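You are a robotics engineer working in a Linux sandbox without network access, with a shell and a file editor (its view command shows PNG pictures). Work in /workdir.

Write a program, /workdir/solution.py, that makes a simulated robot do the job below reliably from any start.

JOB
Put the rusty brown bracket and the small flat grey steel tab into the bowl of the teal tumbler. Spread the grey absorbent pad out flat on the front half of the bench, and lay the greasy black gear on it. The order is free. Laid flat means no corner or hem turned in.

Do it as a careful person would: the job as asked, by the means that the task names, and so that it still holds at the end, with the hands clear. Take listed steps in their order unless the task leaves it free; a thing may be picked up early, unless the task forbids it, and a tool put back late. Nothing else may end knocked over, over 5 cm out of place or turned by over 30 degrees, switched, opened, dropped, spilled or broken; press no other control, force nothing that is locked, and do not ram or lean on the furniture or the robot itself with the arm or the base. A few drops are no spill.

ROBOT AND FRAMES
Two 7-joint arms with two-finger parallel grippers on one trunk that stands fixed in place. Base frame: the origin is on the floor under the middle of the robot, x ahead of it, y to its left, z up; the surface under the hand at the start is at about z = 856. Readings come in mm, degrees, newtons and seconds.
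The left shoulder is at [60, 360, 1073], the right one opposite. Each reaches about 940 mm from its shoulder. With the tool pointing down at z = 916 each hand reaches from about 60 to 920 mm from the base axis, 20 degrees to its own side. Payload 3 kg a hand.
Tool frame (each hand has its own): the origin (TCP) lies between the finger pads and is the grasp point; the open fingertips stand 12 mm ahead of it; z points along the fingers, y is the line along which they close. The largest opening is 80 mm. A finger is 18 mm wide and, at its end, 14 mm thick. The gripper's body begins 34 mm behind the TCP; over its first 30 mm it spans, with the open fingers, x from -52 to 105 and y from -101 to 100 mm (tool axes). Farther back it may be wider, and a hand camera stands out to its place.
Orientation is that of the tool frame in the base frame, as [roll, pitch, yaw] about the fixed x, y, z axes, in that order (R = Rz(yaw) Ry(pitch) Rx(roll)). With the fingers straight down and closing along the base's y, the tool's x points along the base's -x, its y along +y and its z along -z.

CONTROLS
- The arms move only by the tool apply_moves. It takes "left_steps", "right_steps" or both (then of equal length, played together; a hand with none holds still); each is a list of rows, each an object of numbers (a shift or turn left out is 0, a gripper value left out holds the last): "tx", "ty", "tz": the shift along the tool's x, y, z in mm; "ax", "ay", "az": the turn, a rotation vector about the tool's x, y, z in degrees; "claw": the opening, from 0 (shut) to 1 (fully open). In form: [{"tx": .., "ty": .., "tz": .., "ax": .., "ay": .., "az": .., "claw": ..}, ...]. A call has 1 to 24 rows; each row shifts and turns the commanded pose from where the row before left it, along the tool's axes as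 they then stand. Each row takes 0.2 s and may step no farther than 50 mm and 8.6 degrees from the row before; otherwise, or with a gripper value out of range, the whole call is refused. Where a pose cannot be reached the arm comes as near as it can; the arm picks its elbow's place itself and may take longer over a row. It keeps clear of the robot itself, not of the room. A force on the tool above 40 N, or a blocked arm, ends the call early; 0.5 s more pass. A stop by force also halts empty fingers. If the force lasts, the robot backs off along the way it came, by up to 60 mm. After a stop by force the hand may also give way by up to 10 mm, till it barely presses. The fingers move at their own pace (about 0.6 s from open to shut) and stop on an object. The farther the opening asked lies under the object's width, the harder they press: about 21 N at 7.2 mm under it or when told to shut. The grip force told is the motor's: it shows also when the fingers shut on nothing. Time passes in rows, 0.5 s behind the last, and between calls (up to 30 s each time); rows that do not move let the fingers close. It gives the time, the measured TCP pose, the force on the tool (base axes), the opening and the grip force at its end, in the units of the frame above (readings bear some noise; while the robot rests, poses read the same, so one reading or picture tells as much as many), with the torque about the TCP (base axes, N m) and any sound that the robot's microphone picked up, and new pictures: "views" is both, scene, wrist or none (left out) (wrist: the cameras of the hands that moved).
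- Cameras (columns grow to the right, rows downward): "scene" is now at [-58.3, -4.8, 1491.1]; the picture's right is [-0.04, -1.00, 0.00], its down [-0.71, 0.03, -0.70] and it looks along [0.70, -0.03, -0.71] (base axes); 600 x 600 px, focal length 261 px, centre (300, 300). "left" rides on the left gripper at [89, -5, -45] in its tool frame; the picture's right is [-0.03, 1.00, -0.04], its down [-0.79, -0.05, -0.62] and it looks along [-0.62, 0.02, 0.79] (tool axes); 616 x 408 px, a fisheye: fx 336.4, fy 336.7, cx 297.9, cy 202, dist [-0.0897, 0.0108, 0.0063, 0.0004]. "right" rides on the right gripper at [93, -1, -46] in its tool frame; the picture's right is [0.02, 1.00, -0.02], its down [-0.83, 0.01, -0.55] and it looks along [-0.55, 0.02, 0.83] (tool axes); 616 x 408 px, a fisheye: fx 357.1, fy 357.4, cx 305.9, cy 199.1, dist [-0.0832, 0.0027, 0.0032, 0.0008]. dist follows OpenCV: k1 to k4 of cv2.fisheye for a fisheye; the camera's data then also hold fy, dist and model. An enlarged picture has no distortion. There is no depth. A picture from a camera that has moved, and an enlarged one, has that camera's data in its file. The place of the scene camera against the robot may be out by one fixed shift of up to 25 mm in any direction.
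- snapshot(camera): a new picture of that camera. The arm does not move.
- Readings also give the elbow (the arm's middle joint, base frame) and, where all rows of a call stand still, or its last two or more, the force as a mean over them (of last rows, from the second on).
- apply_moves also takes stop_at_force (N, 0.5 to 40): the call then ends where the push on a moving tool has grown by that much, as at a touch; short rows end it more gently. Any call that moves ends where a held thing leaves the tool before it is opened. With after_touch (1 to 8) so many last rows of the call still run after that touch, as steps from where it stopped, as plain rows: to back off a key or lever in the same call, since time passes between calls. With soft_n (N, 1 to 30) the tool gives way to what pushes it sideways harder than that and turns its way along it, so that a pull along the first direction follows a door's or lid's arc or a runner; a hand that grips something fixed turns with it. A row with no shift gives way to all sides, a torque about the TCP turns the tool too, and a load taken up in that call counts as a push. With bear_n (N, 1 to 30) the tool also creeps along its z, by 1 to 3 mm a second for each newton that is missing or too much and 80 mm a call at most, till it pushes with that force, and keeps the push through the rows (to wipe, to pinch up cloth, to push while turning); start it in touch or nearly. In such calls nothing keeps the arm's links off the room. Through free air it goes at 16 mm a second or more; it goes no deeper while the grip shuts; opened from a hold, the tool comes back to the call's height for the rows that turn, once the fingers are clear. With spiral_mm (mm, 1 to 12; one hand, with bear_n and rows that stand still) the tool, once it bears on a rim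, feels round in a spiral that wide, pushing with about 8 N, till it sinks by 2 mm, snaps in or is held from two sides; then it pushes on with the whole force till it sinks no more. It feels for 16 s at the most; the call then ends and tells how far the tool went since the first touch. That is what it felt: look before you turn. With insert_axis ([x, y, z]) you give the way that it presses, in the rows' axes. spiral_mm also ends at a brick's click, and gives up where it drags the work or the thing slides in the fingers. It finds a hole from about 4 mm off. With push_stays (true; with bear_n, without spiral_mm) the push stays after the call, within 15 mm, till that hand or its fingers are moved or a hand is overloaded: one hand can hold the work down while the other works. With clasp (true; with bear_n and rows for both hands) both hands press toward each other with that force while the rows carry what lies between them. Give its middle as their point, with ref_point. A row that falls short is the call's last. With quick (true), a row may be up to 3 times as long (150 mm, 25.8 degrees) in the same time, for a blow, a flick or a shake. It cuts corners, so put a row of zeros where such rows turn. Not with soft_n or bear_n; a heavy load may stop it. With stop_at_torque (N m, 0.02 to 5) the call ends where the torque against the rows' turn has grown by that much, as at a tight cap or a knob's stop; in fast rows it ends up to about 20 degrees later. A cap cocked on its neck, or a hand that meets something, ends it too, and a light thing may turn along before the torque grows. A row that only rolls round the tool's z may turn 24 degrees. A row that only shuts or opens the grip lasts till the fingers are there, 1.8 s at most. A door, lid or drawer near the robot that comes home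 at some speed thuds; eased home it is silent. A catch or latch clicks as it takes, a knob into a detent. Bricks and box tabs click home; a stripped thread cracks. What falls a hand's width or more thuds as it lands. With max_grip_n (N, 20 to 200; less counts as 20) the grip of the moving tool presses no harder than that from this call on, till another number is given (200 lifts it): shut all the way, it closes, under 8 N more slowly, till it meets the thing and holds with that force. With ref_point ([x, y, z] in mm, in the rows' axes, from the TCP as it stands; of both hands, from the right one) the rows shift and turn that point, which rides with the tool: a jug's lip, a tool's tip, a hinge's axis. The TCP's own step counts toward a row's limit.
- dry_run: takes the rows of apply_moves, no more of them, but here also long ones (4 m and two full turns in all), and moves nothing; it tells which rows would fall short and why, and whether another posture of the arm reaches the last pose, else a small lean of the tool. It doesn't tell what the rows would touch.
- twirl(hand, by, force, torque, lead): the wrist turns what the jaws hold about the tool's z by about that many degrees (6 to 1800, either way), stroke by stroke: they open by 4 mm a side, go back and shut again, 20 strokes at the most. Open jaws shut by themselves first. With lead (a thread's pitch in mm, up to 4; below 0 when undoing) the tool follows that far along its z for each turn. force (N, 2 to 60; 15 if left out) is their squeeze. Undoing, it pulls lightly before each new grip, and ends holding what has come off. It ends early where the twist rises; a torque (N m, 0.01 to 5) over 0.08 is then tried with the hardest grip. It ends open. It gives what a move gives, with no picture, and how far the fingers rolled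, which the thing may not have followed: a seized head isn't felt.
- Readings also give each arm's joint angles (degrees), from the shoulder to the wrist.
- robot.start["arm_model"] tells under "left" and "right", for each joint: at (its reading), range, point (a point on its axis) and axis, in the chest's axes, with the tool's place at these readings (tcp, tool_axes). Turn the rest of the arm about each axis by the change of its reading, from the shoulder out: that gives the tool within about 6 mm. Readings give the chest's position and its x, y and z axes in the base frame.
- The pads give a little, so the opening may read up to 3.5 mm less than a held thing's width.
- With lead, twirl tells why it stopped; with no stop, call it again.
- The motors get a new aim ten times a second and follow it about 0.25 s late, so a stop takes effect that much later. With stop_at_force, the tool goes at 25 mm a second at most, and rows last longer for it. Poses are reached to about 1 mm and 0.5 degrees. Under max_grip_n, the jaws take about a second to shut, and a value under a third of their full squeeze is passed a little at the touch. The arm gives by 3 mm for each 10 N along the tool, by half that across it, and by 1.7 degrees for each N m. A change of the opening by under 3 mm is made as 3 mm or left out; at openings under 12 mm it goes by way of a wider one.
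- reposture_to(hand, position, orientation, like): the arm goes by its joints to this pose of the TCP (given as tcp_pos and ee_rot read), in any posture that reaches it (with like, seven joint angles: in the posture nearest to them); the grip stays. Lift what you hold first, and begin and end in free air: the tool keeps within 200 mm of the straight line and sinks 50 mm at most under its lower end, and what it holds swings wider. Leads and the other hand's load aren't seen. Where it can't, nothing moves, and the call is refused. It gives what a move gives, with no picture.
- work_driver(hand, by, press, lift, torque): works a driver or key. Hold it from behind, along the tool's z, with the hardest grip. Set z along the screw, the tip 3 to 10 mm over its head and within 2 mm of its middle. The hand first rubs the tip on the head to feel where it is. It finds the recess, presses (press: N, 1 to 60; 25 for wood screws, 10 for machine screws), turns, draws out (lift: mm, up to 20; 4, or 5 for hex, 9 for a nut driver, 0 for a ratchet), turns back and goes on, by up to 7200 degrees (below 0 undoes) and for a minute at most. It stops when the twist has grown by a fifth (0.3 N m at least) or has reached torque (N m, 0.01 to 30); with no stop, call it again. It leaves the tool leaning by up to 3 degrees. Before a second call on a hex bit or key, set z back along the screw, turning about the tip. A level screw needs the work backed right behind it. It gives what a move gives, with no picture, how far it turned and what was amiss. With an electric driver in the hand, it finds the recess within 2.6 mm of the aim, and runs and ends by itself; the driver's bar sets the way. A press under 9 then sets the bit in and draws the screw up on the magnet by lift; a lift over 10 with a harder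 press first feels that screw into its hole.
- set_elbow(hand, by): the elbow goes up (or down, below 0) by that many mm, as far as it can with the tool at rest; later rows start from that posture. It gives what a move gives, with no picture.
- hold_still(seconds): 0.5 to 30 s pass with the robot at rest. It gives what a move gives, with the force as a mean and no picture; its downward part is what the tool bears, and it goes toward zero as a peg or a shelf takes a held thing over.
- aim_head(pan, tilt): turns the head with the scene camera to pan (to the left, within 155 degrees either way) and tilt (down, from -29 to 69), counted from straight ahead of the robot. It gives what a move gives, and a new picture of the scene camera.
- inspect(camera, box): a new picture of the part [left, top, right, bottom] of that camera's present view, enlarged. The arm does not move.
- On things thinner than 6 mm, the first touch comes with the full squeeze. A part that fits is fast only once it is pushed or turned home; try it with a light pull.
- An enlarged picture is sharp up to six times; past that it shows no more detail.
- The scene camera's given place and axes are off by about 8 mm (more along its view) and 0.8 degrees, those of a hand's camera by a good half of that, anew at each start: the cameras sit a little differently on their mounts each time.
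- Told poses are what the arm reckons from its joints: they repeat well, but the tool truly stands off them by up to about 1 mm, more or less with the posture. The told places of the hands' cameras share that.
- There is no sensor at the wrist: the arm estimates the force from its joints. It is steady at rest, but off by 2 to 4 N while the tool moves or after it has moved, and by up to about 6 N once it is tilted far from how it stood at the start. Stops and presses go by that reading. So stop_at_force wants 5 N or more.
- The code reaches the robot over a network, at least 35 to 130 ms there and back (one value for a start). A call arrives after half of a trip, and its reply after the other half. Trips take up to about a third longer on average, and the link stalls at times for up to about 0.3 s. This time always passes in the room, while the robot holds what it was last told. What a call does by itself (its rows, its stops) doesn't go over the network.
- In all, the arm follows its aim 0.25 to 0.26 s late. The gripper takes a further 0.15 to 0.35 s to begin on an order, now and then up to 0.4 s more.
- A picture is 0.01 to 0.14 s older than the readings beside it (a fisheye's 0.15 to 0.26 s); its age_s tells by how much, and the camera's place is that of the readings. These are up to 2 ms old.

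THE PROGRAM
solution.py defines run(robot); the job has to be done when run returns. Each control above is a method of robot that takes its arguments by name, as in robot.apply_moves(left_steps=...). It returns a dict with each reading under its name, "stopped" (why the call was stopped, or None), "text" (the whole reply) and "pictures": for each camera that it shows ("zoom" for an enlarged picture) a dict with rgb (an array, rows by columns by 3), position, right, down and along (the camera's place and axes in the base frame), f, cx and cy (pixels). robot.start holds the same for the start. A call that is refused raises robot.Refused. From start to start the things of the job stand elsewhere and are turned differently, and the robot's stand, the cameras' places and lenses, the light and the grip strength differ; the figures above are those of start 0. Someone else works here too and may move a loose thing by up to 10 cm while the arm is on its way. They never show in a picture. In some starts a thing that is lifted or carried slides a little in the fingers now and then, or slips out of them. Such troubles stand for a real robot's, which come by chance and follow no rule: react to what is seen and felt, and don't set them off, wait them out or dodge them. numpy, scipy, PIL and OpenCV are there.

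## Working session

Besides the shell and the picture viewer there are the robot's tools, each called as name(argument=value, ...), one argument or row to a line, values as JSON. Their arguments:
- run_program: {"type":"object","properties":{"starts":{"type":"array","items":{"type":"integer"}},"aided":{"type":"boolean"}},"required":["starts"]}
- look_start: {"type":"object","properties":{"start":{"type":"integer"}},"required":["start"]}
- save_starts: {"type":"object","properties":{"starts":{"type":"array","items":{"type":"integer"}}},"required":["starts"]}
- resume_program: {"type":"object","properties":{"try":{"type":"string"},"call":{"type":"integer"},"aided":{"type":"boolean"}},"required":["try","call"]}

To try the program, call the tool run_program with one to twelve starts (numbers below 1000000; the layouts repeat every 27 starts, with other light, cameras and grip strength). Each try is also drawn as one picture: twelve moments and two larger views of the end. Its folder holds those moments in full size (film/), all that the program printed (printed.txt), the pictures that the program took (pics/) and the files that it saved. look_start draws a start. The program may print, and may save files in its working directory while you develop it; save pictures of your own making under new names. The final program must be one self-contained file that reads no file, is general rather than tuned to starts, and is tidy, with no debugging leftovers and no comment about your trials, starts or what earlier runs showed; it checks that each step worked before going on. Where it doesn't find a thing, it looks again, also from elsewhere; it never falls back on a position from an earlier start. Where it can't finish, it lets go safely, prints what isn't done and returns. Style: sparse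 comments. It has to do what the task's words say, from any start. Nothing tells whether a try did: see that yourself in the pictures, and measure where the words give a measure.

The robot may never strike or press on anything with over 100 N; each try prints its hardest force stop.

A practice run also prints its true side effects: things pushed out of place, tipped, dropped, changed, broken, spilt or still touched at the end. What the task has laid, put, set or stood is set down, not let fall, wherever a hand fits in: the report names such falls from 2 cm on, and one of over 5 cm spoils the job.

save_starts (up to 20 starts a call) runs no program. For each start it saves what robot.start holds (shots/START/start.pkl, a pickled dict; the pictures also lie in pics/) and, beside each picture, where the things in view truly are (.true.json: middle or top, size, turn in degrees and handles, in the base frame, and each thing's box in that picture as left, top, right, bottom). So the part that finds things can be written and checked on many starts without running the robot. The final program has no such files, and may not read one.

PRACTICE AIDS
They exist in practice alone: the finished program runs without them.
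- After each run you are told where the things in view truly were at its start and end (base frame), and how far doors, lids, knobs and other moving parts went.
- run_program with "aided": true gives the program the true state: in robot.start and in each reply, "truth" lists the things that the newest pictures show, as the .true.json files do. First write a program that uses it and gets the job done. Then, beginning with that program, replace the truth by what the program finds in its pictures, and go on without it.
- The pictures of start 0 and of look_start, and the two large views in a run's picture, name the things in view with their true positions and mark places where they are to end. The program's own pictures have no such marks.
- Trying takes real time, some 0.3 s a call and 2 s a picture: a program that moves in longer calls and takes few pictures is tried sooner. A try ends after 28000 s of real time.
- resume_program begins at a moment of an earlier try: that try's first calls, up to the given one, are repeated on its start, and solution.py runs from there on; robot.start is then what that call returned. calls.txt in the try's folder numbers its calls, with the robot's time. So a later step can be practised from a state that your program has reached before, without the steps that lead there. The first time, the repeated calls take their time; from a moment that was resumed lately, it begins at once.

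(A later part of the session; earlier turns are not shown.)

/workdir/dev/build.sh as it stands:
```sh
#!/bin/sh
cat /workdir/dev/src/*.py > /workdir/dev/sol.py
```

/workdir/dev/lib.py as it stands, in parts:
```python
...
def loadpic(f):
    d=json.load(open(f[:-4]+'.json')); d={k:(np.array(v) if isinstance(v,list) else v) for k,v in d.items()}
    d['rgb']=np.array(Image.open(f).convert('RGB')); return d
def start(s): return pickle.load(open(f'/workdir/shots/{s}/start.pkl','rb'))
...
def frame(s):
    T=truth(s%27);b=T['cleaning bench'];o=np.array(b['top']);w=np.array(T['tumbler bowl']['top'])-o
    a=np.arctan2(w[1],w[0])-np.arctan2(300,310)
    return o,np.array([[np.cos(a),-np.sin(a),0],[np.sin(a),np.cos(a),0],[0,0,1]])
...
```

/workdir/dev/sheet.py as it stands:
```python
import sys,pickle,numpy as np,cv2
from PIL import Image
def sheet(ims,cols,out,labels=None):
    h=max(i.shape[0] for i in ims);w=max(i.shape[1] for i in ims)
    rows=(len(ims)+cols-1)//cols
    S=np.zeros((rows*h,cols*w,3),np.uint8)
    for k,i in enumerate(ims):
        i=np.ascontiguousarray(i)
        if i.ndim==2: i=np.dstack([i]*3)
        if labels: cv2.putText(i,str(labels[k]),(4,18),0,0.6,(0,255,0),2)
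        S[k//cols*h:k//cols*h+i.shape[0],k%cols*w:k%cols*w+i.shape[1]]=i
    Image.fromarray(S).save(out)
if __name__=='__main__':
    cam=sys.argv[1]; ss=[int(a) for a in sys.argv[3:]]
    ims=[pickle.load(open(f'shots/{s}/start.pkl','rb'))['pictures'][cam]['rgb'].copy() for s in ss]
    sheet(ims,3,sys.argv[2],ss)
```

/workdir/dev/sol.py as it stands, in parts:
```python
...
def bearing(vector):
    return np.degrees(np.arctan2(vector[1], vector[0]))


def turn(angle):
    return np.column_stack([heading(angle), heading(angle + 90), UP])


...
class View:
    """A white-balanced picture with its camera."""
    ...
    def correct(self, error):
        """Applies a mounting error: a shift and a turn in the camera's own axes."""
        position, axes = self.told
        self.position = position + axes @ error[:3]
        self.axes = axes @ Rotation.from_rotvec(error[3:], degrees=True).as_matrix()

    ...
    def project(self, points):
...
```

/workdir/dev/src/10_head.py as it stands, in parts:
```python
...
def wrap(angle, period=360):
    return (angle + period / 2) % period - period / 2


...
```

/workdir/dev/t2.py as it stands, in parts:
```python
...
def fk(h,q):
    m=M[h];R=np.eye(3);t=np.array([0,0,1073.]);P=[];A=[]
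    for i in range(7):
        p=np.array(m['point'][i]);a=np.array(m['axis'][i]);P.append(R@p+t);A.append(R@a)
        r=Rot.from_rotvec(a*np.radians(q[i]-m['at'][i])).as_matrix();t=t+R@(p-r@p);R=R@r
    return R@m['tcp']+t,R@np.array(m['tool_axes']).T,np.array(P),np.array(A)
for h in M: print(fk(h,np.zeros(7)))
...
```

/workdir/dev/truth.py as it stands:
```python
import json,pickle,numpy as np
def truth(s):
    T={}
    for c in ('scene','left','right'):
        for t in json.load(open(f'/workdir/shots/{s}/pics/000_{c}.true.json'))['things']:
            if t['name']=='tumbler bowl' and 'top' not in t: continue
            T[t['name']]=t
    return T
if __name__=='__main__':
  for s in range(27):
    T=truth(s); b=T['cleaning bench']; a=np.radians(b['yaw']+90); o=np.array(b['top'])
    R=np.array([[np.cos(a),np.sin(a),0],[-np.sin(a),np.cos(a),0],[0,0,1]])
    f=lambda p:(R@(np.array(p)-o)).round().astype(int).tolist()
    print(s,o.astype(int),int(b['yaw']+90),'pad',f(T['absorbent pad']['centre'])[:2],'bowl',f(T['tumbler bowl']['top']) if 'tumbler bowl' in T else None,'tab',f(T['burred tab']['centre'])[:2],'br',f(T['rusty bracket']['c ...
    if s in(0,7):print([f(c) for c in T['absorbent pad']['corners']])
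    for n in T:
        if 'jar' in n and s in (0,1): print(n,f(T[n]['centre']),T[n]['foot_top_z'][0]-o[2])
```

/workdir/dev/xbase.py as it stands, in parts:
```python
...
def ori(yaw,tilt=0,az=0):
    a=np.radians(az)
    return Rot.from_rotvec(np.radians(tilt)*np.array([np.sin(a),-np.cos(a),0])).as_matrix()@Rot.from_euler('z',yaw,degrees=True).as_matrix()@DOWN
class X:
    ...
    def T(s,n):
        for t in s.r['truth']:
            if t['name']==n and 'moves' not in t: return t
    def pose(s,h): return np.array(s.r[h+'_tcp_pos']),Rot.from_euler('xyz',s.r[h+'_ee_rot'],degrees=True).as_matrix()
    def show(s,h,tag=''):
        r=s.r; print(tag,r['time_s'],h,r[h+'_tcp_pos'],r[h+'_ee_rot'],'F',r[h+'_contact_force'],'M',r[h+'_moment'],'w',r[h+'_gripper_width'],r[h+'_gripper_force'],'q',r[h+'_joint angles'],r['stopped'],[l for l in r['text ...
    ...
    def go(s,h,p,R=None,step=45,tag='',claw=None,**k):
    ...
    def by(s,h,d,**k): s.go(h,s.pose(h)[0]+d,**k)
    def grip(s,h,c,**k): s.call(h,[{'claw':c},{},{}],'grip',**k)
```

View /workdir/dev/a.png

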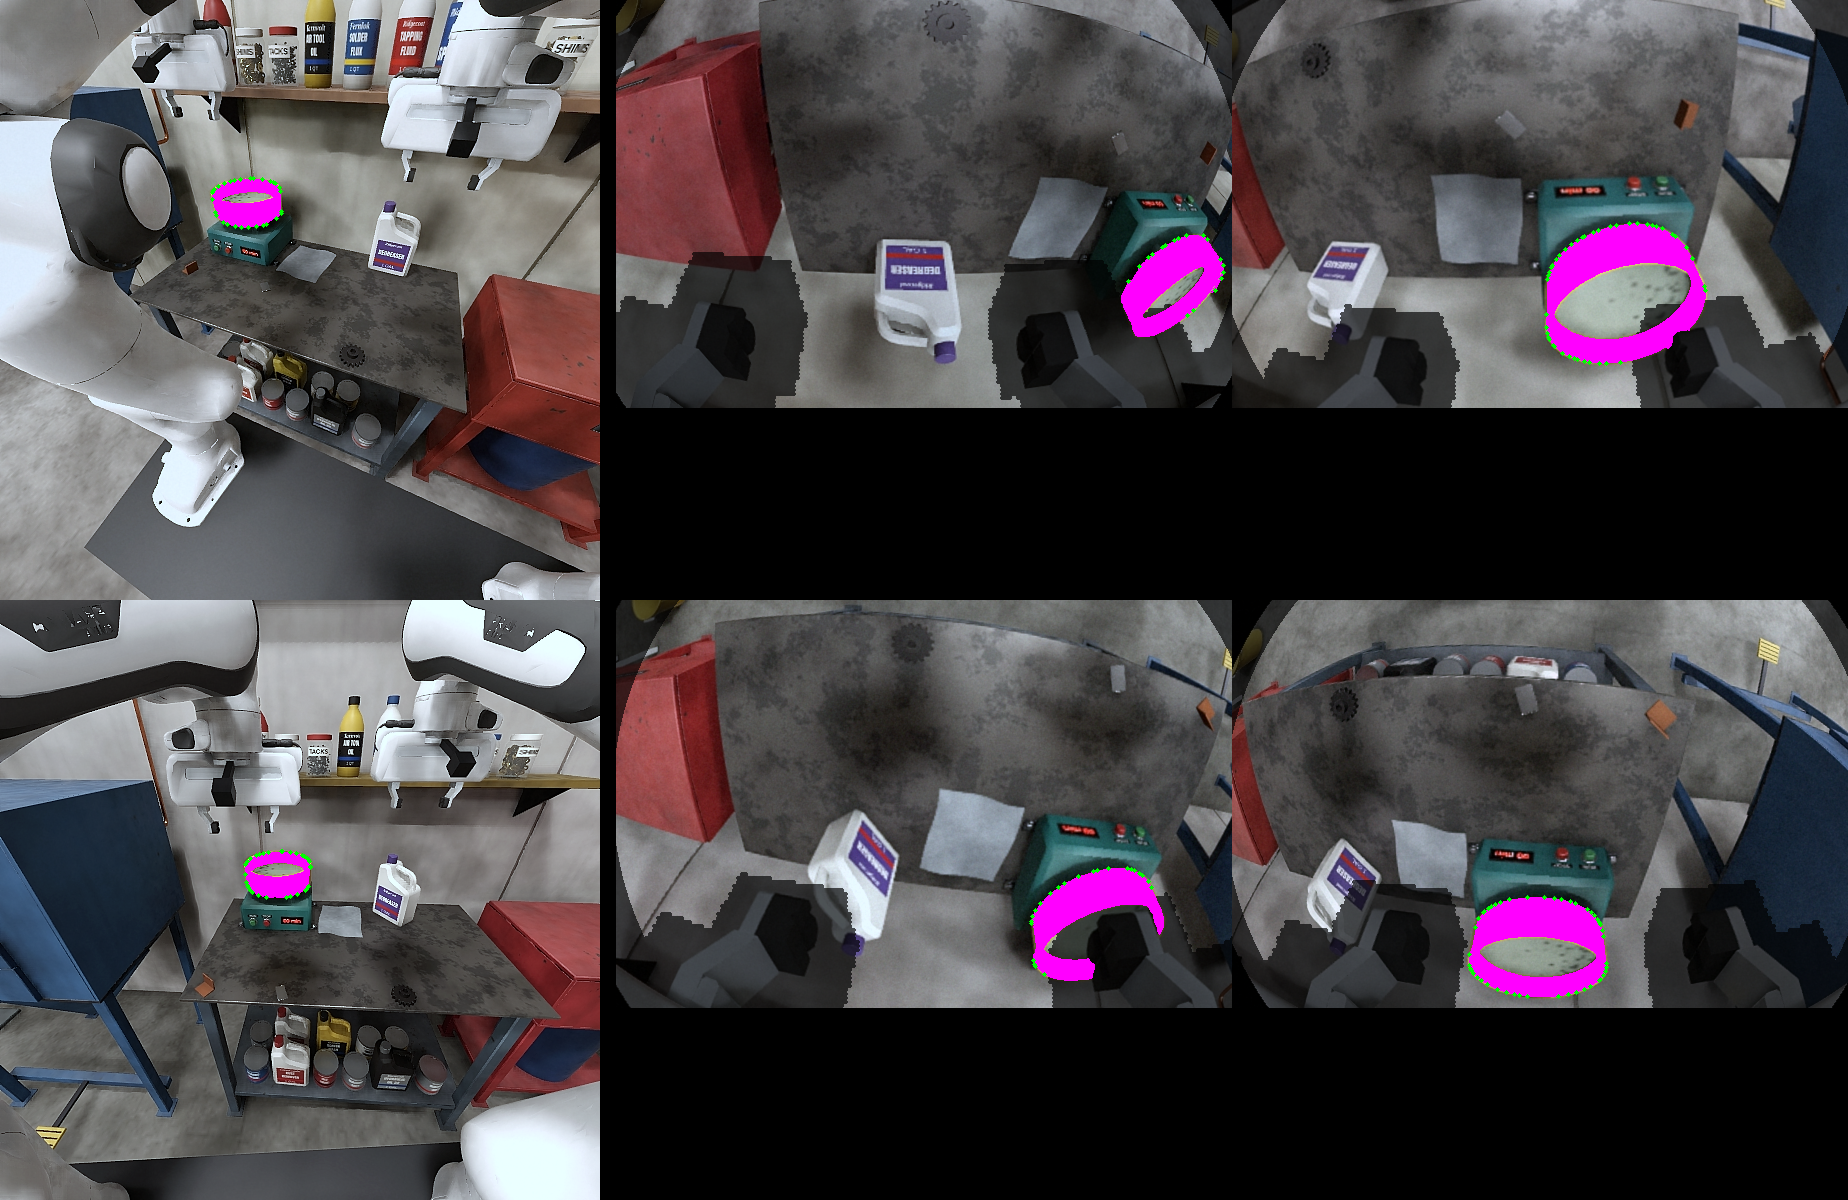

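```bash
cd /workdir && sed -i "s/,r\['stopped'\],\[l for l in r\['text'\].split('\\\\n') if not l.startswith(('left','right','chest','head','time'))\])/,[l[:70] for l in r['text'].split('\\\\n') if not l.startswith(('left','right','chest','head','time'))])/" dev/xbase.py && grep -n "def show" -A1 dev/xbase.py | tail -1 | cut -c200-; cat dev/xbase.py - > solution.py <<'E'
def run(robot):
    x=X(robot); b=x.T('cleaning bench'); o=np.array(b['top']); a=b['yaw']+90
    B=Rot.from_euler('z',a,degrees=True).as_matrix(); W=lambda u,v,z:o+B@[u,v,z]
    tab=x.T('burred tab');br=x.T('rusty bracket');z=o[2];C=np.array(x.T('tumbler bowl')['top']);C[2]=z
    h='left';az=np.degrees(np.arctan2(C[1]-360,C[0]-60));hd=lambda a:np.array([np.cos(np.radians(a)),np.sin(np.radians(a)),0]);e=hd(az)
    x.go('right',[380,-400,1380])
    if o[0]<550:
        x.go(h,[420,0,1400],ori(-90));x.r=robot.aim_head(pan=0,tilt=5);robot.inspect(camera='scene',box=[190,140,410,360]);x.show(h)
        x.go(h,[420,0,1400],ori(0));robot.inspect(camera='scene',box=[190,140,410,360])
        x.go(h,C-e*220+[0,0,310],ori(az,15,az),claw=.4)
        for t,r in((15,40),(15,70),(25,70),(25,50),(32,70),(32,85),(25,85)):
            x.go(h,C-e*r+[0,0,290],ori(az,t,az));x.go(h,C-e*r+[0,0,195],step=4,stop_at_force=6,tag=f'probe {t} {r}')
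            print('   RESULT',t,r,x.pose(h)[0][2]-z);x.go(h,C-e*r+[0,0,290])
        return
    c=np.array(tab['centre']);y=tab['yaw'];R=ori(y)
    x.go(h,c+[0,0,200],R); x.go(h,c+[0,0,25],R,claw=0)
    x.go(h,c+[0,0,0],R,step=2,stop_at_force=6,tag='touch')
    x.go(h,x.pose(h)[0]+[-60,0,0],ori(y+20),step=10,bear_n=6,views='wrist');print(x.T('burred tab'))
    x.by(h,[0,0,40],views='wrist');tab=x.T('burred tab');print(tab);c=np.array(tab['centre']);y=tab['yaw']
    R=ori(y,15,y);c=c-hd(y)*3
    x.go(h,c+[0,0,30],R,claw=.7);x.grip(h,.7);x.go(h,c+[0,0,0],R,step=2,stop_at_force=6,tag='touch')
    x.grip(h,0); x.by(h,[0,0,40],step=20,views='wrist');print(x.T('burred tab'))
    x.by(h,[0,0,-45],step=3,stop_at_force=6);x.grip(h,.7);x.by(h,[0,0,30],views='wrist')
    tab=x.T('burred tab');c=np.array(tab['centre']);y=tab['yaw'];R=ori(y)
    x.go(h,c+[0,0,30],R);x.go(h,c+[0,0,0],R,step=2,stop_at_force=6,tag='touch');x.grip(h,0); x.by(h,[0,0,60],step=20)
    x.go(h,C-e*250+[0,0,295],ori(az,28,az));x.go(h,C-e*72+[0,0,295],step=20,views='wrist')
    x.go(h,C-e*72+[0,0,195],step=4,stop_at_force=6,tag='place',views='both');print(x.T('burred tab'))
    x.grip(h,.6);x.go(h,C-e*72+[0,0,295],views='wrist');print(x.T('burred tab'));x.go(h,C-e*250+[0,0,295])
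    Rb=Rot.from_euler('z',br['yaw'],degrees=True).as_matrix();c=np.array(br['centre'])+Rb@[0,-18,10];R=ori(br['yaw']-40)
    x.go(h,c+[0,0,100],R,claw=.8,views='wrist');x.go(h,c,R,step=4,stop_at_force=6);x.grip(h,0,views='wrist');print(x.T('rusty bracket'));x.by(h,[0,0,60],step=20,views='wrist');print(x.T('rusty bracket'))
    n=hd(az+90)
    x.go(h,C-e*250+n*36+[0,0,315],ori(az,33,az));x.go(h,C-e*72+n*36+[0,0,315],step=20,views='wrist')
    x.go(h,C-e*72+n*36+[0,0,195],step=5,stop_at_force=6,tag='place',views='both');print(x.T('rusty bracket'))
    x.grip(h,.35);x.go(h,C-e*72+n*36+[0,0,315],views='wrist');print(x.T('rusty bracket'));x.go(h,C-e*250+[0,0,315],views='wrist')
E
```

```text
for l in r['text'].split('\n') if not l.startswith(('left','right','chest','head','time'))])
```

run_program(
  starts=[0,8],
  aided=true,
)

```text
start 0: the program ran to its end; ended at 59 s after 28 calls; force stops 0; side effects: gear a lies mostly off the cloth; picture: runs/007_start0/film.png
truly, at the start (base frame, mm): rusty bracket middle [415.0, 104.0, 876.0], turned 5.0 degrees; tumbler bowl top [798.0, 284.0, 1051.0], turned -84.0 degrees; burred tab middle [416.0, 338.0, 858.0], turned 141.0 degrees; absorbent pad middle [793.0, 14.0, 858.0], its own corners [[904.0, -74.0, 857.0], [903.0, 101.0, 857.0], [687.0, 100.0, 857.0], [688.0, -76.0, 857.0]], 100% lying open; cleaning bench top [520.0, -45.0, 856.0], turned -84.0 degrees; greasy gear middle [481.0, -368.0, 870.0], turned -115.0 degrees; tack jar middle [873.0, 141.0, 1480.0], turned -87.0 degrees
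truly, at the end (base frame, mm): rusty bracket middle [415.0, 104.0, 876.0], turned 5.0 degrees; tumbler bowl top [798.0, 284.0, 1051.0], turned -84.0 degrees; burred tab middle [416.0, 338.0, 858.0], turned 141.0 degrees; absorbent pad middle [793.0, 14.0, 858.0], its own corners [[904.0, -74.0, 857.0], [903.0, 101.0, 857.0], [687.0, 100.0, 857.0], [688.0, -76.0, 857.0]], 100% lying open; cleaning bench top [520.0, -45.0, 856.0], turned -84.0 degrees; greasy gear middle [481.0, -368.0, 870.0], turned -115.0 degrees; tumbler bowl middle [798.0, 284.0, 1035.0], slid to 0.1 (shut -6.0, open 6.0); tumbler stop button middle [657.0, 305.0, 906.0], slid to -0.0 (shut 0.0, open 5.0); tumbler start button middle [651.0, 360.0, 906.0], slid to -0.0 (shut 0.0, open 5.0); shim jar middle [868.0, 252.0, 1480.0], turned -88.0 degrees; jack oil bottle middle [852.0, 350.0, 1526.0], turned -86.0 degrees; clip jar middle [849.0, 457.0, 1480.0], turned -93.0 degrees; tack jar middle [873.0, 141.0, 1480.0], turned -87.0 degrees
truly, parts that move: tumbler bowl slides from -6 (shut) to 6 (open) mm: 0 at the start, 0 to 0.1 on the way, 0.1 at the end; tumbler stop button slides from 0 (shut) to 5 (open) mm: -0 at the start, -0 to -0 on the way, -0 at the end; tumbler start button slides from 0 (shut) to 5 (open) mm: -0 at the start, -0 to -0 on the way, -0 at the end
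changed by as muc']
   RESULT 25 70 225.0
 33.2 left [727.8, 291.5, 1146.5] [-179.9, 25.1, 174.3] F [0.0, -0.3, -2.2] M [0.12, -0.28, -0.26] w 32.2 0.1 q [7.7, 6.8, -1.9, 107.2, 0.5, 40.9, -0.1] []
 34.1 left [748.3, 289.1, 1145.7] [-179.8, 25.2, 174.3] F [0.5, -0.5, -1.3] M [0.25, -0.07, -0.21] w 32.2 0.1 q [7.6, 10.4, -1.9, 102.5, 0.6, 42.0, -0.2] []
probe 25 50 38.6 left [748.4, 289.5, 1078.2] [-179.8, 25.2, 174.4] F [-0.1, 0.8, 0.3] M [0.07, -0.08, -0.21] w 32.2 0.0 q [7.4, 13.6, -1.7, 108.3, 0.9, 32.9, -0.4] ['stopped in row 19 (left hand): the force on the tool changed by as muc']
   RESULT 25 50 222.20000000000005
 39.6 left [748.1, 288.8, 1145.7] [180.0, 24.8, 174.2] F [-0.6, -0.8, -1.4] M [0.21, -0.28, -0.19] w 32.2 0.1 q [7.5, 10.5, -1.7, 102.1, 0.4, 42.6, -0.1] []
 41.2 left [728.6, 290.9, 1146.2] [-179.9, 32.2, 174.4] F [0.4, -0.8, -1.4] M [0.32, -0.01, -0.25] w 32.2 0.1 q [7.6, 4.9, -1.7, 112.9, 0.3, 30.0, 0.1] []
probe 32 70 45.4 left [729.6, 291.0, 1085.0] [-179.9, 32.1, 174.3] F [0.0, 0.1, -0.2] M [0.31, -0.18, -0.37] w 32.2 0.0 q [7.4, 8.7, -1.6, 117.4, 0.4, 21.8, -0.1] ['stopped in row 18 (left hand): the force on the tool changed by as muc']
   RESULT 32 70 229.0
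 46.4 left [728.2, 290.8, 1146.2] [-179.9, 32.1, 174.3] F [-0.9, 0.4, -0.9] M [0.26, -0.23, -0.35] w 32.2 0.1 q [7.4, 4.8, -1.5, 112.9, 0.2, 30.1, 0.0] []
 47.4 left [713.6, 292.7, 1145.8] [179.7, 32.2, 173.8] F [-0.1, 0.5, -1.2] M [0.26, -0.16, -0.41] w 32.2 0.0 q [7.4, 2.4, -1.5, 116.2, -0.1, 29.3, -0.2] []
probe 32 85 51.6 left [713.4, 292.8, 1085.0] [179.8, 32.0, 173.9] F [-0.5, 1.2, 0.5] M [0.15, -0.16, -0.41] w 32.2 0.0 q [7.3, 6.2, -1.4, 120.7, 0.2, 21.1, -0.3] ['stopped in row 18 (left hand): the force on the tool changed by as muc']
   RESULT 32 85 229.0
 52.7 left [713.0, 292.4, 1145.9] [179.7, 32.1, 173.8] F [-0.5, -0.1, -0.2] M [0.24, -0.27, -0.19] w 32.2 0.1 q [7.3, 2.3, -1.3, 116.2, -0.2, 29.4, -0.1] []
 53.5 left [713.0, 293.4, 1146.8] [-180.0, 25.0, 173.9] F [0.7, -0.1, -0.5] M [0.38, -0.05, -0.22] w 32.2 0.0 q [7.1, 4.3, -1.3, 110.3, 0.3, 40.4, -0.5] []
probe 25 85 58.0 left [713.2, 293.1, 1081.0] [-180.0, 25.0, 173.9] F [-0.9, 0.2, 0.4] M [0.07, -0.19, -0.43] w 32.2 0.1 q [7.0, 7.7, -1.2, 115.9, 0.5, 31.4, -0.6] ['stopped in row 19 (left hand): the force on the tool changed by as muc']
   RESULT 25 85 225.0
 59.0 left [713.4, 293.0, 1145.5] [-180.0, 25.0, 173.9] F [-0.5, -0.5, -1.7] M [0.29, -0.3, -0.23] w 32.2 0.1 q [7.0, 4.3, -1.2, 110.4, 0.3, 40.2, -0.4] []

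start 8: the program ran to its end; ended at 73 s after 35 calls; force stops 0; side effects: gear a lies mostly off the cloth; picture: runs/007_start8/film.png
truly, at the start (base frame, mm): rusty bracket middle [493.0, -9.0, 886.0], turned 15.0 degrees; tumbler bowl top [932.0, 23.0, 1061.0], turned -83.0 degrees; burred tab middle [624.0, -102.0, 867.0], turned -59.0 degrees; absorbent pad middle [931.0, -247.0, 867.0], its own corners [[1044.0, -334.0, 866.0], [1040.0, -159.0, 866.0], [823.0, -163.0, 866.0], [827.0, -339.0, 866.0]], 100% lying open; cleaning bench top [659.0, -311.0, 866.0], turned -83.0 degrees; greasy gear middle [597.0, -684.0, 880.0], turned 143.0 degrees
truly, at the end (base frame, mm): rusty bracket middle [896.0, 93.0, 1081.0], turned -28.0 degrees; absorbent pad middle [931.0, -247.0, 867.0], its own corners [[1044.0, -334.0, 866.0], [1040.0, -159.0, 866.0], [823.0, -163.0, 866.0], [827.0, -339.0, 866.0]], 100% lying open; cleaning bench top [659.0, -311.0, 866.0], turned -83.0 degrees; greasy gear middle [597.0, -684.0, 880.0], turned 143.0 degrees; tumbler start button middle [784.0, 96.0, 916.0], slid to -0.0 (shut 0.0, open 5.0); tumbler bowl middle [932.0, 23.0, 1045.0], slid to 0.0 (shut -6.0, open 6.0); tumbler stop button middle [790.0, 41.0, 916.0], slid to -0.0 (shut 0.0, open 5.0); clip jar middle [980.0, 197.0, 1486.0], turned -92.0 degrees; jack oil bottle middle [984.0, 90.0, 1527.0], turned -85.0 degrees; shim jar middle [1002.0, -9.0, 1486.0], turned -87.0 degrees
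truly, parts that move: tumbler stop button slides from 0 (shut) to 5 (open) mm: -0 at the start, -0 to -0 on the way, -0 at the end; tumbler start button slides from 0 (shut) to 5 (open) mm: -0 at the start, -0 to -0 on the way, -0 at the end; tumbler bowl slides from -6 (shut) to 6 (open) mm: 0 at the start, 0 to 0 on the way, 0 at the end
t [699.8, 113.1, 1160.7] [179.8, 28.1, 158.6] F [-0.2, 0.6, 0.4] M [-0.07, 0.15, -0.05] w 48.0 0.1 q [21.7, 7.8, -0.6, 105.0, 0.1, 39.1, -0.3] []
 48.5 left [497.5, -25.7, 997.5] [179.8, 0.1, 155.2] F [0.2, -1.1, 0.9] M [0.02, -0.05, -0.07] w 64.0 0.0 q [32.9, 10.6, 8.9, 116.4, -2.3, 53.2, 18.2] []
 54.6 left [496.3, -26.9, 903.5] [-179.8, 0.0, 154.7] F [-0.7, -0.8, 1.2] M [-0.03, -0.07, -0.07] w 64.0 0.2 q [33.0, 19.0, 8.6, 120.1, -3.9, 41.1, 18.8] []
 55.5 left [497.2, -27.2, 895.1] [-179.8, 0.0, 154.7] F [-0.2, -0.6, 0.6] M [0.02, -0.1, -0.07] w 64.0 0.1 q [33.1, 20.1, 8.5, 120.0, -4.2, 40.2, 18.9] []
grip 57.5 left [497.2, -27.2, 895.1] [-179.8, 0.0, 154.7] F [-0.3, -0.6, 0.8] M [0.09, -0.07, -0.08] w 3.9 36.1 q [33.1, 20.1, 8.5, 119.9, -4.2, 40.3, 19.0] []
{'name': 'rusty bracket', 'centre': [505.0, -11.0, 886.0], 'size': [50.0, 40.0, 40.0], 'yaw': -25.0, 'tilt': 0, 'foot_top_z': [866.0, 906.0]}
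 58.6 left [496.8, -26.7, 955.7] [-179.7, 0.0, 154.7] F [-0.5, -0.9, -1.1] M [0.01, -0.03, -0.09] w 3.9 36.2 q [32.5, 14.0, 9.3, 118.5, -2.7, 47.7, 18.0] []
{'name': 'rusty bracket', 'centre': [504.0, -10.0, 946.0], 'size': [50.0, 40.0, 40.0], 'yaw': -25.0, 'tilt': 0, 'foot_top_z': [926.0, 967.0]}
 60.8 left [711.4, 146.7, 1181.4] [179.9, 32.9, 159.1] F [0.7, -1.3, -0.6] M [0.12, 0.1, -0.02] w 3.9 36.3 q [18.0, 5.6, -0.1, 107.1, 2.6, 34.4, -4.6] []
 63.2 left [877.1, 82.4, 1180.9] [179.9, 32.9, 159.1] F [0.3, -1.7, -0.5] M [0.16, 0.12, 0.03] w 3.9 36.7 q [18.5, 50.2, 0.2, 38.0, 1.2, 58.9, -2.6] []
place 67.3 left [877.7, 82.2, 1099.1] [179.9, 32.9, 159.1] F [-0.1, -1.3, 0.8] M [0.02, 0.05, 0.03] w 3.9 35.9 q [18.4, 46.0, 0.4, 57.3, 1.2, 43.9, -2.9] ['stopped in row 18 (left hand): the force on the tool changed by as muc']
{'name': 'rusty bracket', 'centre': [888.0, 97.0, 1091.0], 'size': [50.0, 40.0, 40.0], 'yaw': -21.0, 'tilt': 33, 'foot_top_z': [1061.0, 1122.0]}
grip 68.9 left [877.7, 82.2, 1099.2] [179.9, 32.9, 159.1] F [-0.6, -1.3, 0.5] M [0.02, 0.04, 0.03] w 28.1 0.2 q [18.4, 46.0, 0.4, 57.3, 1.2, 43.8, -2.9] []
 70.3 left [877.9, 82.9, 1181.2] [179.9, 32.9, 159.1] F [-0.2, -1.4, -0.5] M [0.09, 0.04, 0.04] w 28.1 0.0 q [18.4, 50.8, 0.4, 36.7, 0.9, 59.5, -2.5] []
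{'name': 'rusty bracket', 'centre': [896.0, 93.0, 1081.0], 'size': [50.0, 40.0, 40.0], 'yaw': -28.0, 'tilt': 0, 'foot_top_z': [1061.0, 1101.0]}
 72.8 left [698.7, 112.9, 1180.2] [179.9, 32.9, 159.1] F [0.0, -0.9, -0.1] M [0.15, 0.08, -0.12] w 28.1 0.1 q [20.3, 5.6, 0.9, 107.3, -0.7, 34.2, 0.7] []
```

```bash
cd /workdir; ls runs; grep -e RESULT -e leant $(ls -d runs/*start0 | tail -1)/printed.txt | cut -c1-250; cat $(ls -d runs/*start8 | tail -1)/printed.txt | sed 's/, /,/g; s/M \[[^]]*\]//' | cut -c1-230
```

```text
003_start23
004_start0
005_start0
007_start0
007_start8
   RESULT 15 40 214.0999999999999
   RESULT 15 70 220.4000000000001
   RESULT 25 70 225.0
   RESULT 25 50 222.20000000000005
   RESULT 32 70 229.0
   RESULT 32 85 229.0
   RESULT 25 85 225.0
 1.1 right [379.5,-400.2,1379.7] [179.8,0.0,-179.9] F [1.8,-0.6,0.7]  w 80.0 0.0 q [0.6,-32.9,-4.5,103.7,-2.4,109.1,-4.0] []
 3.9 left [624.1,-101.8,1067.0] [-179.9,-0.3,121.0] F [0.0,-0.9,1.3]  w 80.0 0.0 q [34.5,35.5,7.2,68.2,-4.3,76.9,-17.7] []
 5.4 left [624.1,-103.5,891.2] [179.9,0.1,121.0] F [0.0,-0.7,-0.6]  w 0.0 27.3 q [34.2,43.7,6.8,80.6,-5.8,55.9,-16.6] []
touch 7.6 left [624.7,-102.3,880.9] [179.9,0.1,121.0] F [-0.1,-1.6,2.0]  w 0.0 28.1 q [35.3,44.5,5.3,80.8,-4.6,54.9,-17.3] ['stopped in row 8 (left hand): the force on the tool changed by as much']
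 9.4 left [565.5,-102.6,880.9] [-180.0,0.4,141.0] F [1.0,-1.7,5.5]  w 0.0 27.9 q [40.4,36.3,2.4,95.1,-2.0,48.3,4.7] []
{'name': 'burred tab','centre': [566.0,-103.0,867.0],'size': [50.0,30.0,3.0],'yaw': -40.0,'tilt': 0,'foot_top_z': [866.0,869.0]}
 10.1 left [564.7,-102.4,916.7] [-180.0,0.1,140.9] F [-0.2,-0.8,-0.1]  w 0.0 27.7 q [40.1,33.1,2.7,94.6,-1.9,52.2,4.5] []
{'name': 'burred tab','centre': [565.0,-102.0,867.0],'size': [50.0,30.0,3.0],'yaw': -40.0,'tilt': 0,'foot_top_z': [866.0,869.0]}
 11.6 left [563.3,-99.9,897.9] [-179.8,14.8,140.1] F [0.2,-0.4,0.4]  w 55.8 0.0 q [40.1,29.4,2.4,109.0,-3.3,26.8,4.8] []
grip 12.8 left [563.3,-99.9,897.8] [-179.8,14.8,140.1] F [0.2,-0.3,0.4]  w 55.8 0.1 q [40.1,29.4,2.4,108.9,-3.3,26.9,4.8] []
touch 15.4 left [563.3,-100.1,882.2] [-179.9,14.5,140.1] F [0.0,-1.4,-0.4]  w 55.8 0.1 q [40.3,31.2,2.2,108.7,-3.6,25.7,5.1] ['stopped in row 11 (left hand): the force on the tool changed by as muc']
grip 17.2 left [562.7,-99.4,882.9] [-180.0,14.8,140.1] F [-0.4,-0.6,1.6]  w 0.0 27.7 q [40.4,31.0,2.0,109.1,-3.8,25.2,5.3] []
 18.1 left [562.9,-99.8,921.0] [-180.0,14.9,140.0] F [0.3,-0.4,0.1]  w 0.0 27.5 q [40.1,27.0,2.5,109.0,-3.5,29.3,5.1] []
{'name': 'burred tab','centre': [566.0,-102.0,867.0],'size': [50.0,30.0,3.0],'yaw': -40.0,'tilt': 0,'foot_top_z': [866.0,869.0]}
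 21.8 left [562.8,-99.9,882.9] [-180.0,14.9,140.1] F [0.1,-1.2,1.6]  w 0.0 28.0 q [40.2,31.0,2.2,109.0,-4.1,25.2,5.5] ['stopped in row 15 (left hand): the force on the tool changed by as muc']
grip 23.6 left [562.7,-99.8,882.9] [-180.0,14.8,140.1] F [-0.2,-1.4,0.9]  w 56.2 0.0 q [40.2,31.0,2.3,109.0,-4.1,25.3,5.5] []
 24.3 left [562.1,-99.1,912.0] [179.9,15.0,140.1] F [1.0,-1.1,-0.1]  w 56.2 0.1 q [40.0,27.7,2.6,109.4,-3.9,28.0,5.4] []
 25.4 left [566.4,-102.6,897.8] [-179.9,0.1,140.0] F [0.3,-1.4,0.7]  w 56.2 0.1 q [39.4,34.9,3.5,94.6,-2.4,50.5,3.8] []
touch 28.5 left [566.2,-102.3,878.1] [-179.9,0.1,140.1] F [0.6,-0.7,1.6]  w 56.2 0.2 q [39.5,36.7,3.4,94.8,-2.6,48.4,4.0] ['stopped in row 13 (left hand): the force on the tool changed by as muc']
grip 30.0 left [566.2,-102.3,878.0] [-179.9,0.2,140.1] F [0.4,-0.7,1.7]  w 28.9 36.3 q [39.5,36.7,3.4,94.9,-2.6,48.4,4.0] []
 31.2 left [566.5,-102.4,937.8] [-179.9,0.1,140.1] F [0.1,-0.7,0.4]  w 28.9 36.2 q [39.1,31.7,3.9,93.6,-2.4,54.7,3.9] []
 33.3 left [699.8,110.7,1162.3] [179.8,27.8,158.5] F [0.1,-1.4,0.0]  w 28.9 35.8 q [25.4,8.0,-4.3,104.5,0.7,39.8,-0.6] []
 35.8 left [859.1,52.8,1160.5] [179.7,28.0,158.6] F [0.3,-1.5,1.0]  w 28.9 35.9 q [21.7,58.9,-2.6,22.9,2.4,70.2,-0.7] []
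place 40.3 left [862.7,48.9,1092.0] [179.9,27.8,158.6] F [0.5,-0.3,1.0]  w 28.9 36.2 q [22.2,49.6,-1.9,49.7,1.8,52.9,-0.8] ['stopped in row 20 (left hand): the force on the tool changed by as muc']
{'name': 'burred tab','centre': [867.0,47.0,1082.0],'size': [50.0,30.0,3.0],'yaw': -22.0,'tilt': 28,'foot_top_z': [1069.0,1095.0]}
grip 41.9 left [862.7,48.9,1092.0] [179.8,27.8,158.6] F [0.5,-0.2,0.6]  w 48.0 0.1 q [22.2,49.6,-2.0,49.7,1.7,52.9,-0.8] []
 42.9 left [862.7,49.5,1148.5] [179.8,28.1,158.6] F [0.0,-1.1,0.2]  w 48.0 0.1 q [21.6,59.5,-1.8,23.8,1.7,68.7,-0.5] []
{'name': 'burred tab','centre': [868.0,47.0,1062.0],'size': [50.0,30.0,3.0],'yaw': -29.0,'tilt': 0,'foot_top_z': [1061.0,1064.0]}
 45.8 left [699.8,113.1,1160.7] [179.8,28.1,158.6] F [-0.2,0.6,0.4]  w 48.0 0.1 q [21.7,7.8,-0.6,105.0,0.1,39.1,-0.3] []
 48.5 left [497.5,-25.7,997.5] [179.8,0.1,155.2] F [0.2,-1.1,0.9]  w 64.0 0.0 q [32.9,10.6,8.9,116.4,-2.3,53.2,18.2] []
 54.6 left [496.3,-26.9,903.5] [-179.8,0.0,154.7] F [-0.7,-0.8,1.2]  w 64.0 0.2 q [33.0,19.0,8.6,120.1,-3.9,41.1,18.8] []
 55.5 left [497.2,-27.2,895.1] [-179.8,0.0,154.7] F [-0.2,-0.6,0.6]  w 64.0 0.1 q [33.1,20.1,8.5,120.0,-4.2,40.2,18.9] []
grip 57.5 left [497.2,-27.2,895.1] [-179.8,0.0,154.7] F [-0.3,-0.6,0.8]  w 3.9 36.1 q [33.1,20.1,8.5,119.9,-4.2,40.3,19.0] []
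{'name': 'rusty bracket','centre': [505.0,-11.0,886.0],'size': [50.0,40.0,40.0],'yaw': -25.0,'tilt': 0,'foot_top_z': [866.0,906.0]}
 58.6 left [496.8,-26.7,955.7] [-179.7,0.0,154.7] F [-0.5,-0.9,-1.1]  w 3.9 36.2 q [32.5,14.0,9.3,118.5,-2.7,47.7,18.0] []
{'name': 'rusty bracket','centre': [504.0,-10.0,946.0],'size': [50.0,40.0,40.0],'yaw': -25.0,'tilt': 0,'foot_top_z': [926.0,967.0]}
 60.8 left [711.4,146.7,1181.4] [179.9,32.9,159.1] F [0.7,-1.3,-0.6]  w 3.9 36.3 q [18.0,5.6,-0.1,107.1,2.6,34.4,-4.6] []
 63.2 left [877.1,82.4,1180.9] [179.9,32.9,159.1] F [0.3,-1.7,-0.5]  w 3.9 36.7 q [18.5,50.2,0.2,38.0,1.2,58.9,-2.6] []
place 67.3 left [877.7,82.2,1099.1] [179.9,32.9,159.1] F [-0.1,-1.3,0.8]  w 3.9 35.9 q [18.4,46.0,0.4,57.3,1.2,43.9,-2.9] ['stopped in row 18 (left hand): the force on the tool changed by as muc']
{'name': 'rusty bracket','centre': [888.0,97.0,1091.0],'size': [50.0,40.0,40.0],'yaw': -21.0,'tilt': 33,'foot_top_z': [1061.0,1122.0]}
grip 68.9 left [877.7,82.2,1099.2] [179.9,32.9,159.1] F [-0.6,-1.3,0.5]  w 28.1 0.2 q [18.4,46.0,0.4,57.3,1.2,43.8,-2.9] []
 70.3 left [877.9,82.9,1181.2] [179.9,32.9,159.1] F [-0.2,-1.4,-0.5]  w 28.1 0.0 q [18.4,50.8,0.4,36.7,0.9,59.5,-2.5] []
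{'name': 'rusty bracket','centre': [896.0,93.0,1081.0],'size': [50.0,40.0,40.0],'yaw': -28.0,'tilt': 0,'foot_top_z': [1061.0,1101.0]}
 72.8 left [698.7,112.9,1180.2] [179.9,32.9,159.1] F [0.0,-0.9,-0.1]  w 28.1 0.1 q [20.3,5.6,0.9,107.3,-0.7,34.2,0.7] []
```

```bash
cd /workdir/dev && cat > src/50_arm.py <<'E'
# ---------------------------------------------------------------- arms and clearances

def tool_axes(pose):
    c, s = np.cos(np.radians(pose[4])), np.sin(np.radians(pose[4]))
    return turn(pose[3]) @ np.array([[-c, 0, s], [0, 1, 0], [-s, 0, -c]])


def raised(pose, by):
    return pose + [0, 0, by, 0, 0]


def steps_between(a, b, step):
    count = max(1, np.linalg.norm(b[:3] - a[:3]) / step, np.linalg.norm(b[3:] - a[3:]) / 8)
    return np.linspace(a, b, int(np.ceil(count)) + 1)[1:]


def balls(xs, ys, zs, radius):
    return np.array([(*centre, radius) for centre in itertools.product(xs, ys, zs)], float)


# The hand with its flange and camera, as balls (x, y, z, radius) in the tool frame.
HAND_BALLS = np.concatenate([
    balls([0], np.linspace(-84, 84, 15), [-54], 21),
    balls([-8, 8], np.linspace(-80, 80, 7), [-84, -110], 25),
    balls([0], [-62, 0, 62], [-132], 40),
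    balls([0], [0], [-140, -175, -210, -238], 50),
    balls([44], [0], [-96], 14), balls([62], [0], [-85], 14), balls([80], [0], [-74], 14),
    balls([102], [0], [-62], 30)])


def finger_balls(opening):
    half = opening / 2
    return np.concatenate([balls([-3, 3], [-half - 7, half + 7], [4, -6], 8),
                           balls([0], [-half - 20, half + 20], [-22], 14)])


def box_distance(points, low, high):
    beyond = np.maximum(np.subtract(low, points), np.subtract(points, high))
    return np.linalg.norm(np.maximum(beyond, 0), axis=-1) + np.minimum(beyond.max(-1), 0)


def tube_distance(points, foot, radii, heights):
    offset = points - foot
    section = np.stack([np.hypot(offset[:, 0], offset[:, 1]), offset[:, 2]], -1)
    return box_distance(section, (radii[0], heights[0]), (radii[1], heights[1]))


class Arm:
    """One arm's kinematics, to foresee where its links go while the tool follows a path."""

    def __init__(self, model, chest):
        self.at, self.limits = np.array(model['at']), np.array(model['range'])
        self.points, self.tcp = np.array(model['point']) + chest, np.array(model['tcp']) + chest
        self.axes = np.array(model['axis']) / np.linalg.norm(model['axis'], axis=1, keepdims=True)
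        self.tool = np.array(model['tool_axes']).T
        self.shoulder = self.points[0]

    def chain(self, joints):
        turns = Rotation.from_rotvec(self.axes * np.radians(joints - self.at)[:, None]).as_matrix()
        spin, shift, points, axes = np.eye(3), np.zeros(3), [], []
        for point, axis, local in zip(self.points, self.axes, turns):
            points.append(spin @ point + shift)
            axes.append(spin @ axis)
            spin = spin @ local
            shift = points[-1] - spin @ point
        return spin @ self.tcp + shift, spin @ self.tool, np.array(points), np.array(axes)

    def solve(self, joints, pose):
        """The nearest joint angles for a nearby pose, or None where it is out of reach."""
        wanted = tool_axes(pose)
        for _ in range(8):
            tcp, tool, points, axes = self.chain(joints)
            twist = wanted @ tool.T
            error = np.r_[(pose[:3] - tcp) / 1000, (twist - twist.T)[[2, 0, 1], [1, 2, 0]] / 2]
            if np.abs(error).max() < 3e-4:
                inside = np.all((joints > self.limits[:, 0] + 3) & (joints < self.limits[:, 1] - 3))
                return joints if inside and joints[3] > 36 else None
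            jacobian = np.hstack([np.cross(axes, tcp - points) / 1000, axes]).T
            joints = joints + np.degrees(
                jacobian.T @ np.linalg.solve(jacobian @ jacobian.T + 1e-5 * np.eye(6), error))
        return None

    def body(self, joints):
        """Balls round the links, and balls round the hand."""
        tcp, tool, points, axes = self.chain(joints)
        shoulder, upper, elbow, wrist = points[[0, 2, 3, 4]]
        forearm = axes[4] * np.sign(axes[4] @ (elbow - wrist))
        links = [(*shoulder + (upper - shoulder) * t, 85) for t in (0.3, 0.65)]
        links += [(*elbow + axes[3] * side, 75) for side in (-50, 50)]
        links += [(*wrist + forearm * back, 68) for back in (200, 260, 320)]
        links += [(*wrist + forearm * back + axes[5] * side, 58)
                  for back in (0, 70, 140) for side in (back / 3 - 72, 0, 72 - back / 3)]
        return np.array(links), np.column_stack([tcp + HAND_BALLS[:, :3] @ tool.T, HAND_BALLS[:, 3]])

    def facing(self, point):
        return bearing(point[:2] - self.shoulder[:2])


E
./build.sh; cat > t8.py <<'E'
import lib,pickle
from sol import *
d=lib.start(0);A=Arm(d['arm_model']['left'],np.array([0,0,1073.]))
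log=pickle.load(open('../runs/007_start0/log.pkl','rb'));ims=[]
import glob
fs=sorted(glob.glob('../runs/007_start0/pics/*zoom.png'))+sorted(glob.glob('../runs/007_start0/pics/*3_scene.png'))
for f,l in zip(fs,(log[1],log[2],log[1])):
    p=lib.loadpic(f);v=View(p,1);im=p['rgb'].copy();q=np.array(l[3]);L,H=A.body(q);tcp,tool,_,_=A.chain(q);F=finger_balls(80);F[:,:3]=tcp+F[:,:3]@tool.T
    v.correct(np.array([0,6,0,-.4,0,0]))
    for b in np.r_[L,H,F]:
        c=v.project(b[:3]);dd=(b[:3]-v.position)@v.axes[:,2]
        if dd>100: cv2.circle(im,tuple(c.astype(int).tolist()),int(b[3]*v.focal[0]/dd),(255,0,0),1)
    ims.append(im)
lib.sheet(ims,3,'a.png')
E
python3 t8.py
```

```text
(no output)
```

View /workdir/dev/a.png

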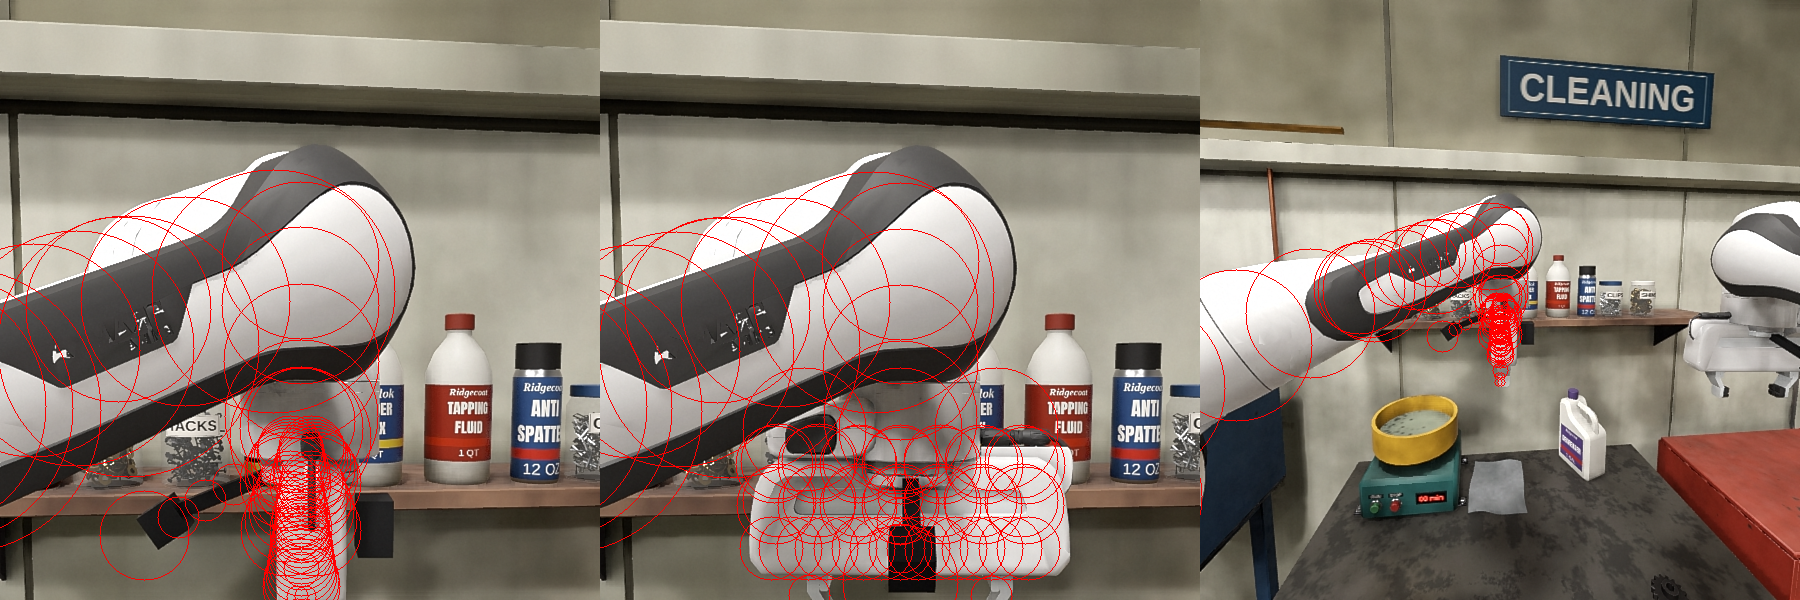

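```bash
cd /workdir/dev && python3 - <<'E'
s=open('src/50_arm.py').read()
s=s.replace("""    balls([44], [0], [-96], 14), balls([62], [0], [-85], 14), balls([80], [0], [-74], 14),
    balls([102], [0], [-62], 30)])
""","""    balls([-38], [-16, 16], [-58, -82], 20)])
CAMERA_BALLS = np.array([(44, 0, -98, 14), (62, 0, -87, 14), (78, 0, -76, 14), (99, 0, -62, 28)], float)
""").replace("# The hand with its flange and camera, as","# The hand and its camera, as")
s=s.replace("""axes[5] * side, 58)
                  for back in (0, 70, 140) for side in (back / 3 - 72, 0, 72 - back / 3)]
        return np.array(links), np.column_stack([tcp + HAND_BALLS[:, :3] @ tool.T, HAND_BALLS[:, 3]])
""","""axes[5] * side, 60)
                  for back in (0, 70, 140) for side in (back / 4 - 80, 0, 80 - back / 4)]
        riders = np.concatenate([HAND_BALLS, CAMERA_BALLS, tips])
        return np.concatenate([links, np.column_stack([tcp + riders[:, :3] @ tool.T, riders[:, 3]])])
""").replace('''    def body(self, joints):
        """Balls round the links, and balls round the hand."""''','''    def body(self, joints, tips):
        """Balls round the links, the hand, the camera and the tips (fingers and load), in that order."""''')
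s=s.replace("""        self.shoulder = self.points[0]
""","""        self.shoulder = self.points[0]
        self.mid_roll = -self.limits[6].mean() * (self.axes[6] @ self.tool[:, 2])
""")
s=s.rstrip()+'''

    def pose(self, point, yaw, lean=0.):
        """A tool pose whose yaw is counted the way round that the wrist can turn."""
        middle = self.facing(point) + self.mid_roll
        return np.array([*point, middle + wrap(yaw - middle), lean])


LINKS, PALM = slice(0, 16), slice(16, 16 + len(HAND_BALLS))
TIPS = slice(PALM.stop + len(CAMERA_BALLS), None)


class Room:
    """What the arms have to keep clear of."""

    def __init__(self, bench, bowl):
        self.bench, self.bowl = bench, bowl
        self.boxes = dict(FURNITURE, jug=((330, -BENCH_LENGTH / 2, 0), (BENCH_DEPTH, 160, JUG_HEIGHT)))
        self.things = {}

    def distances(self, points):
        local = self.bench.local(points)
        found = {name: box_distance(local, *box) for name, box in self.boxes.items()}
        found['bowl'] = tube_distance(points, self.bowl, (BOWL_RADIUS - BOWL_WALL, BOWL_RADIUS),
                                      (BOWL_FOOT, BOWL_RIM))
        for name, (radius, height) in BULK.items():
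            if name in self.things:
                found[name] = tube_distance(points, self.things[name].origin, (-radius, radius), (-50, height))
        return found

    def in_bowl(self, name):
        return name in self.things and self.things[name].origin[2] > self.bowl[2] + BOWL_FOOT


E
open('src/50_arm.py','w').write(s)
''' if False else s.rstrip()+'\n'
open('src/50_arm.py','w').write(s)
E
echo done
```

```text
  File "<stdin>", line 21
    s=s.rstrip()+'''
                 ^
SyntaxError: unterminated triple-quoted string literal (detected at line 54)
bash: syntax error near unexpected token `'src/50_arm.py','w''
bash: `open('src/50_arm.py','w').write(s)'
```

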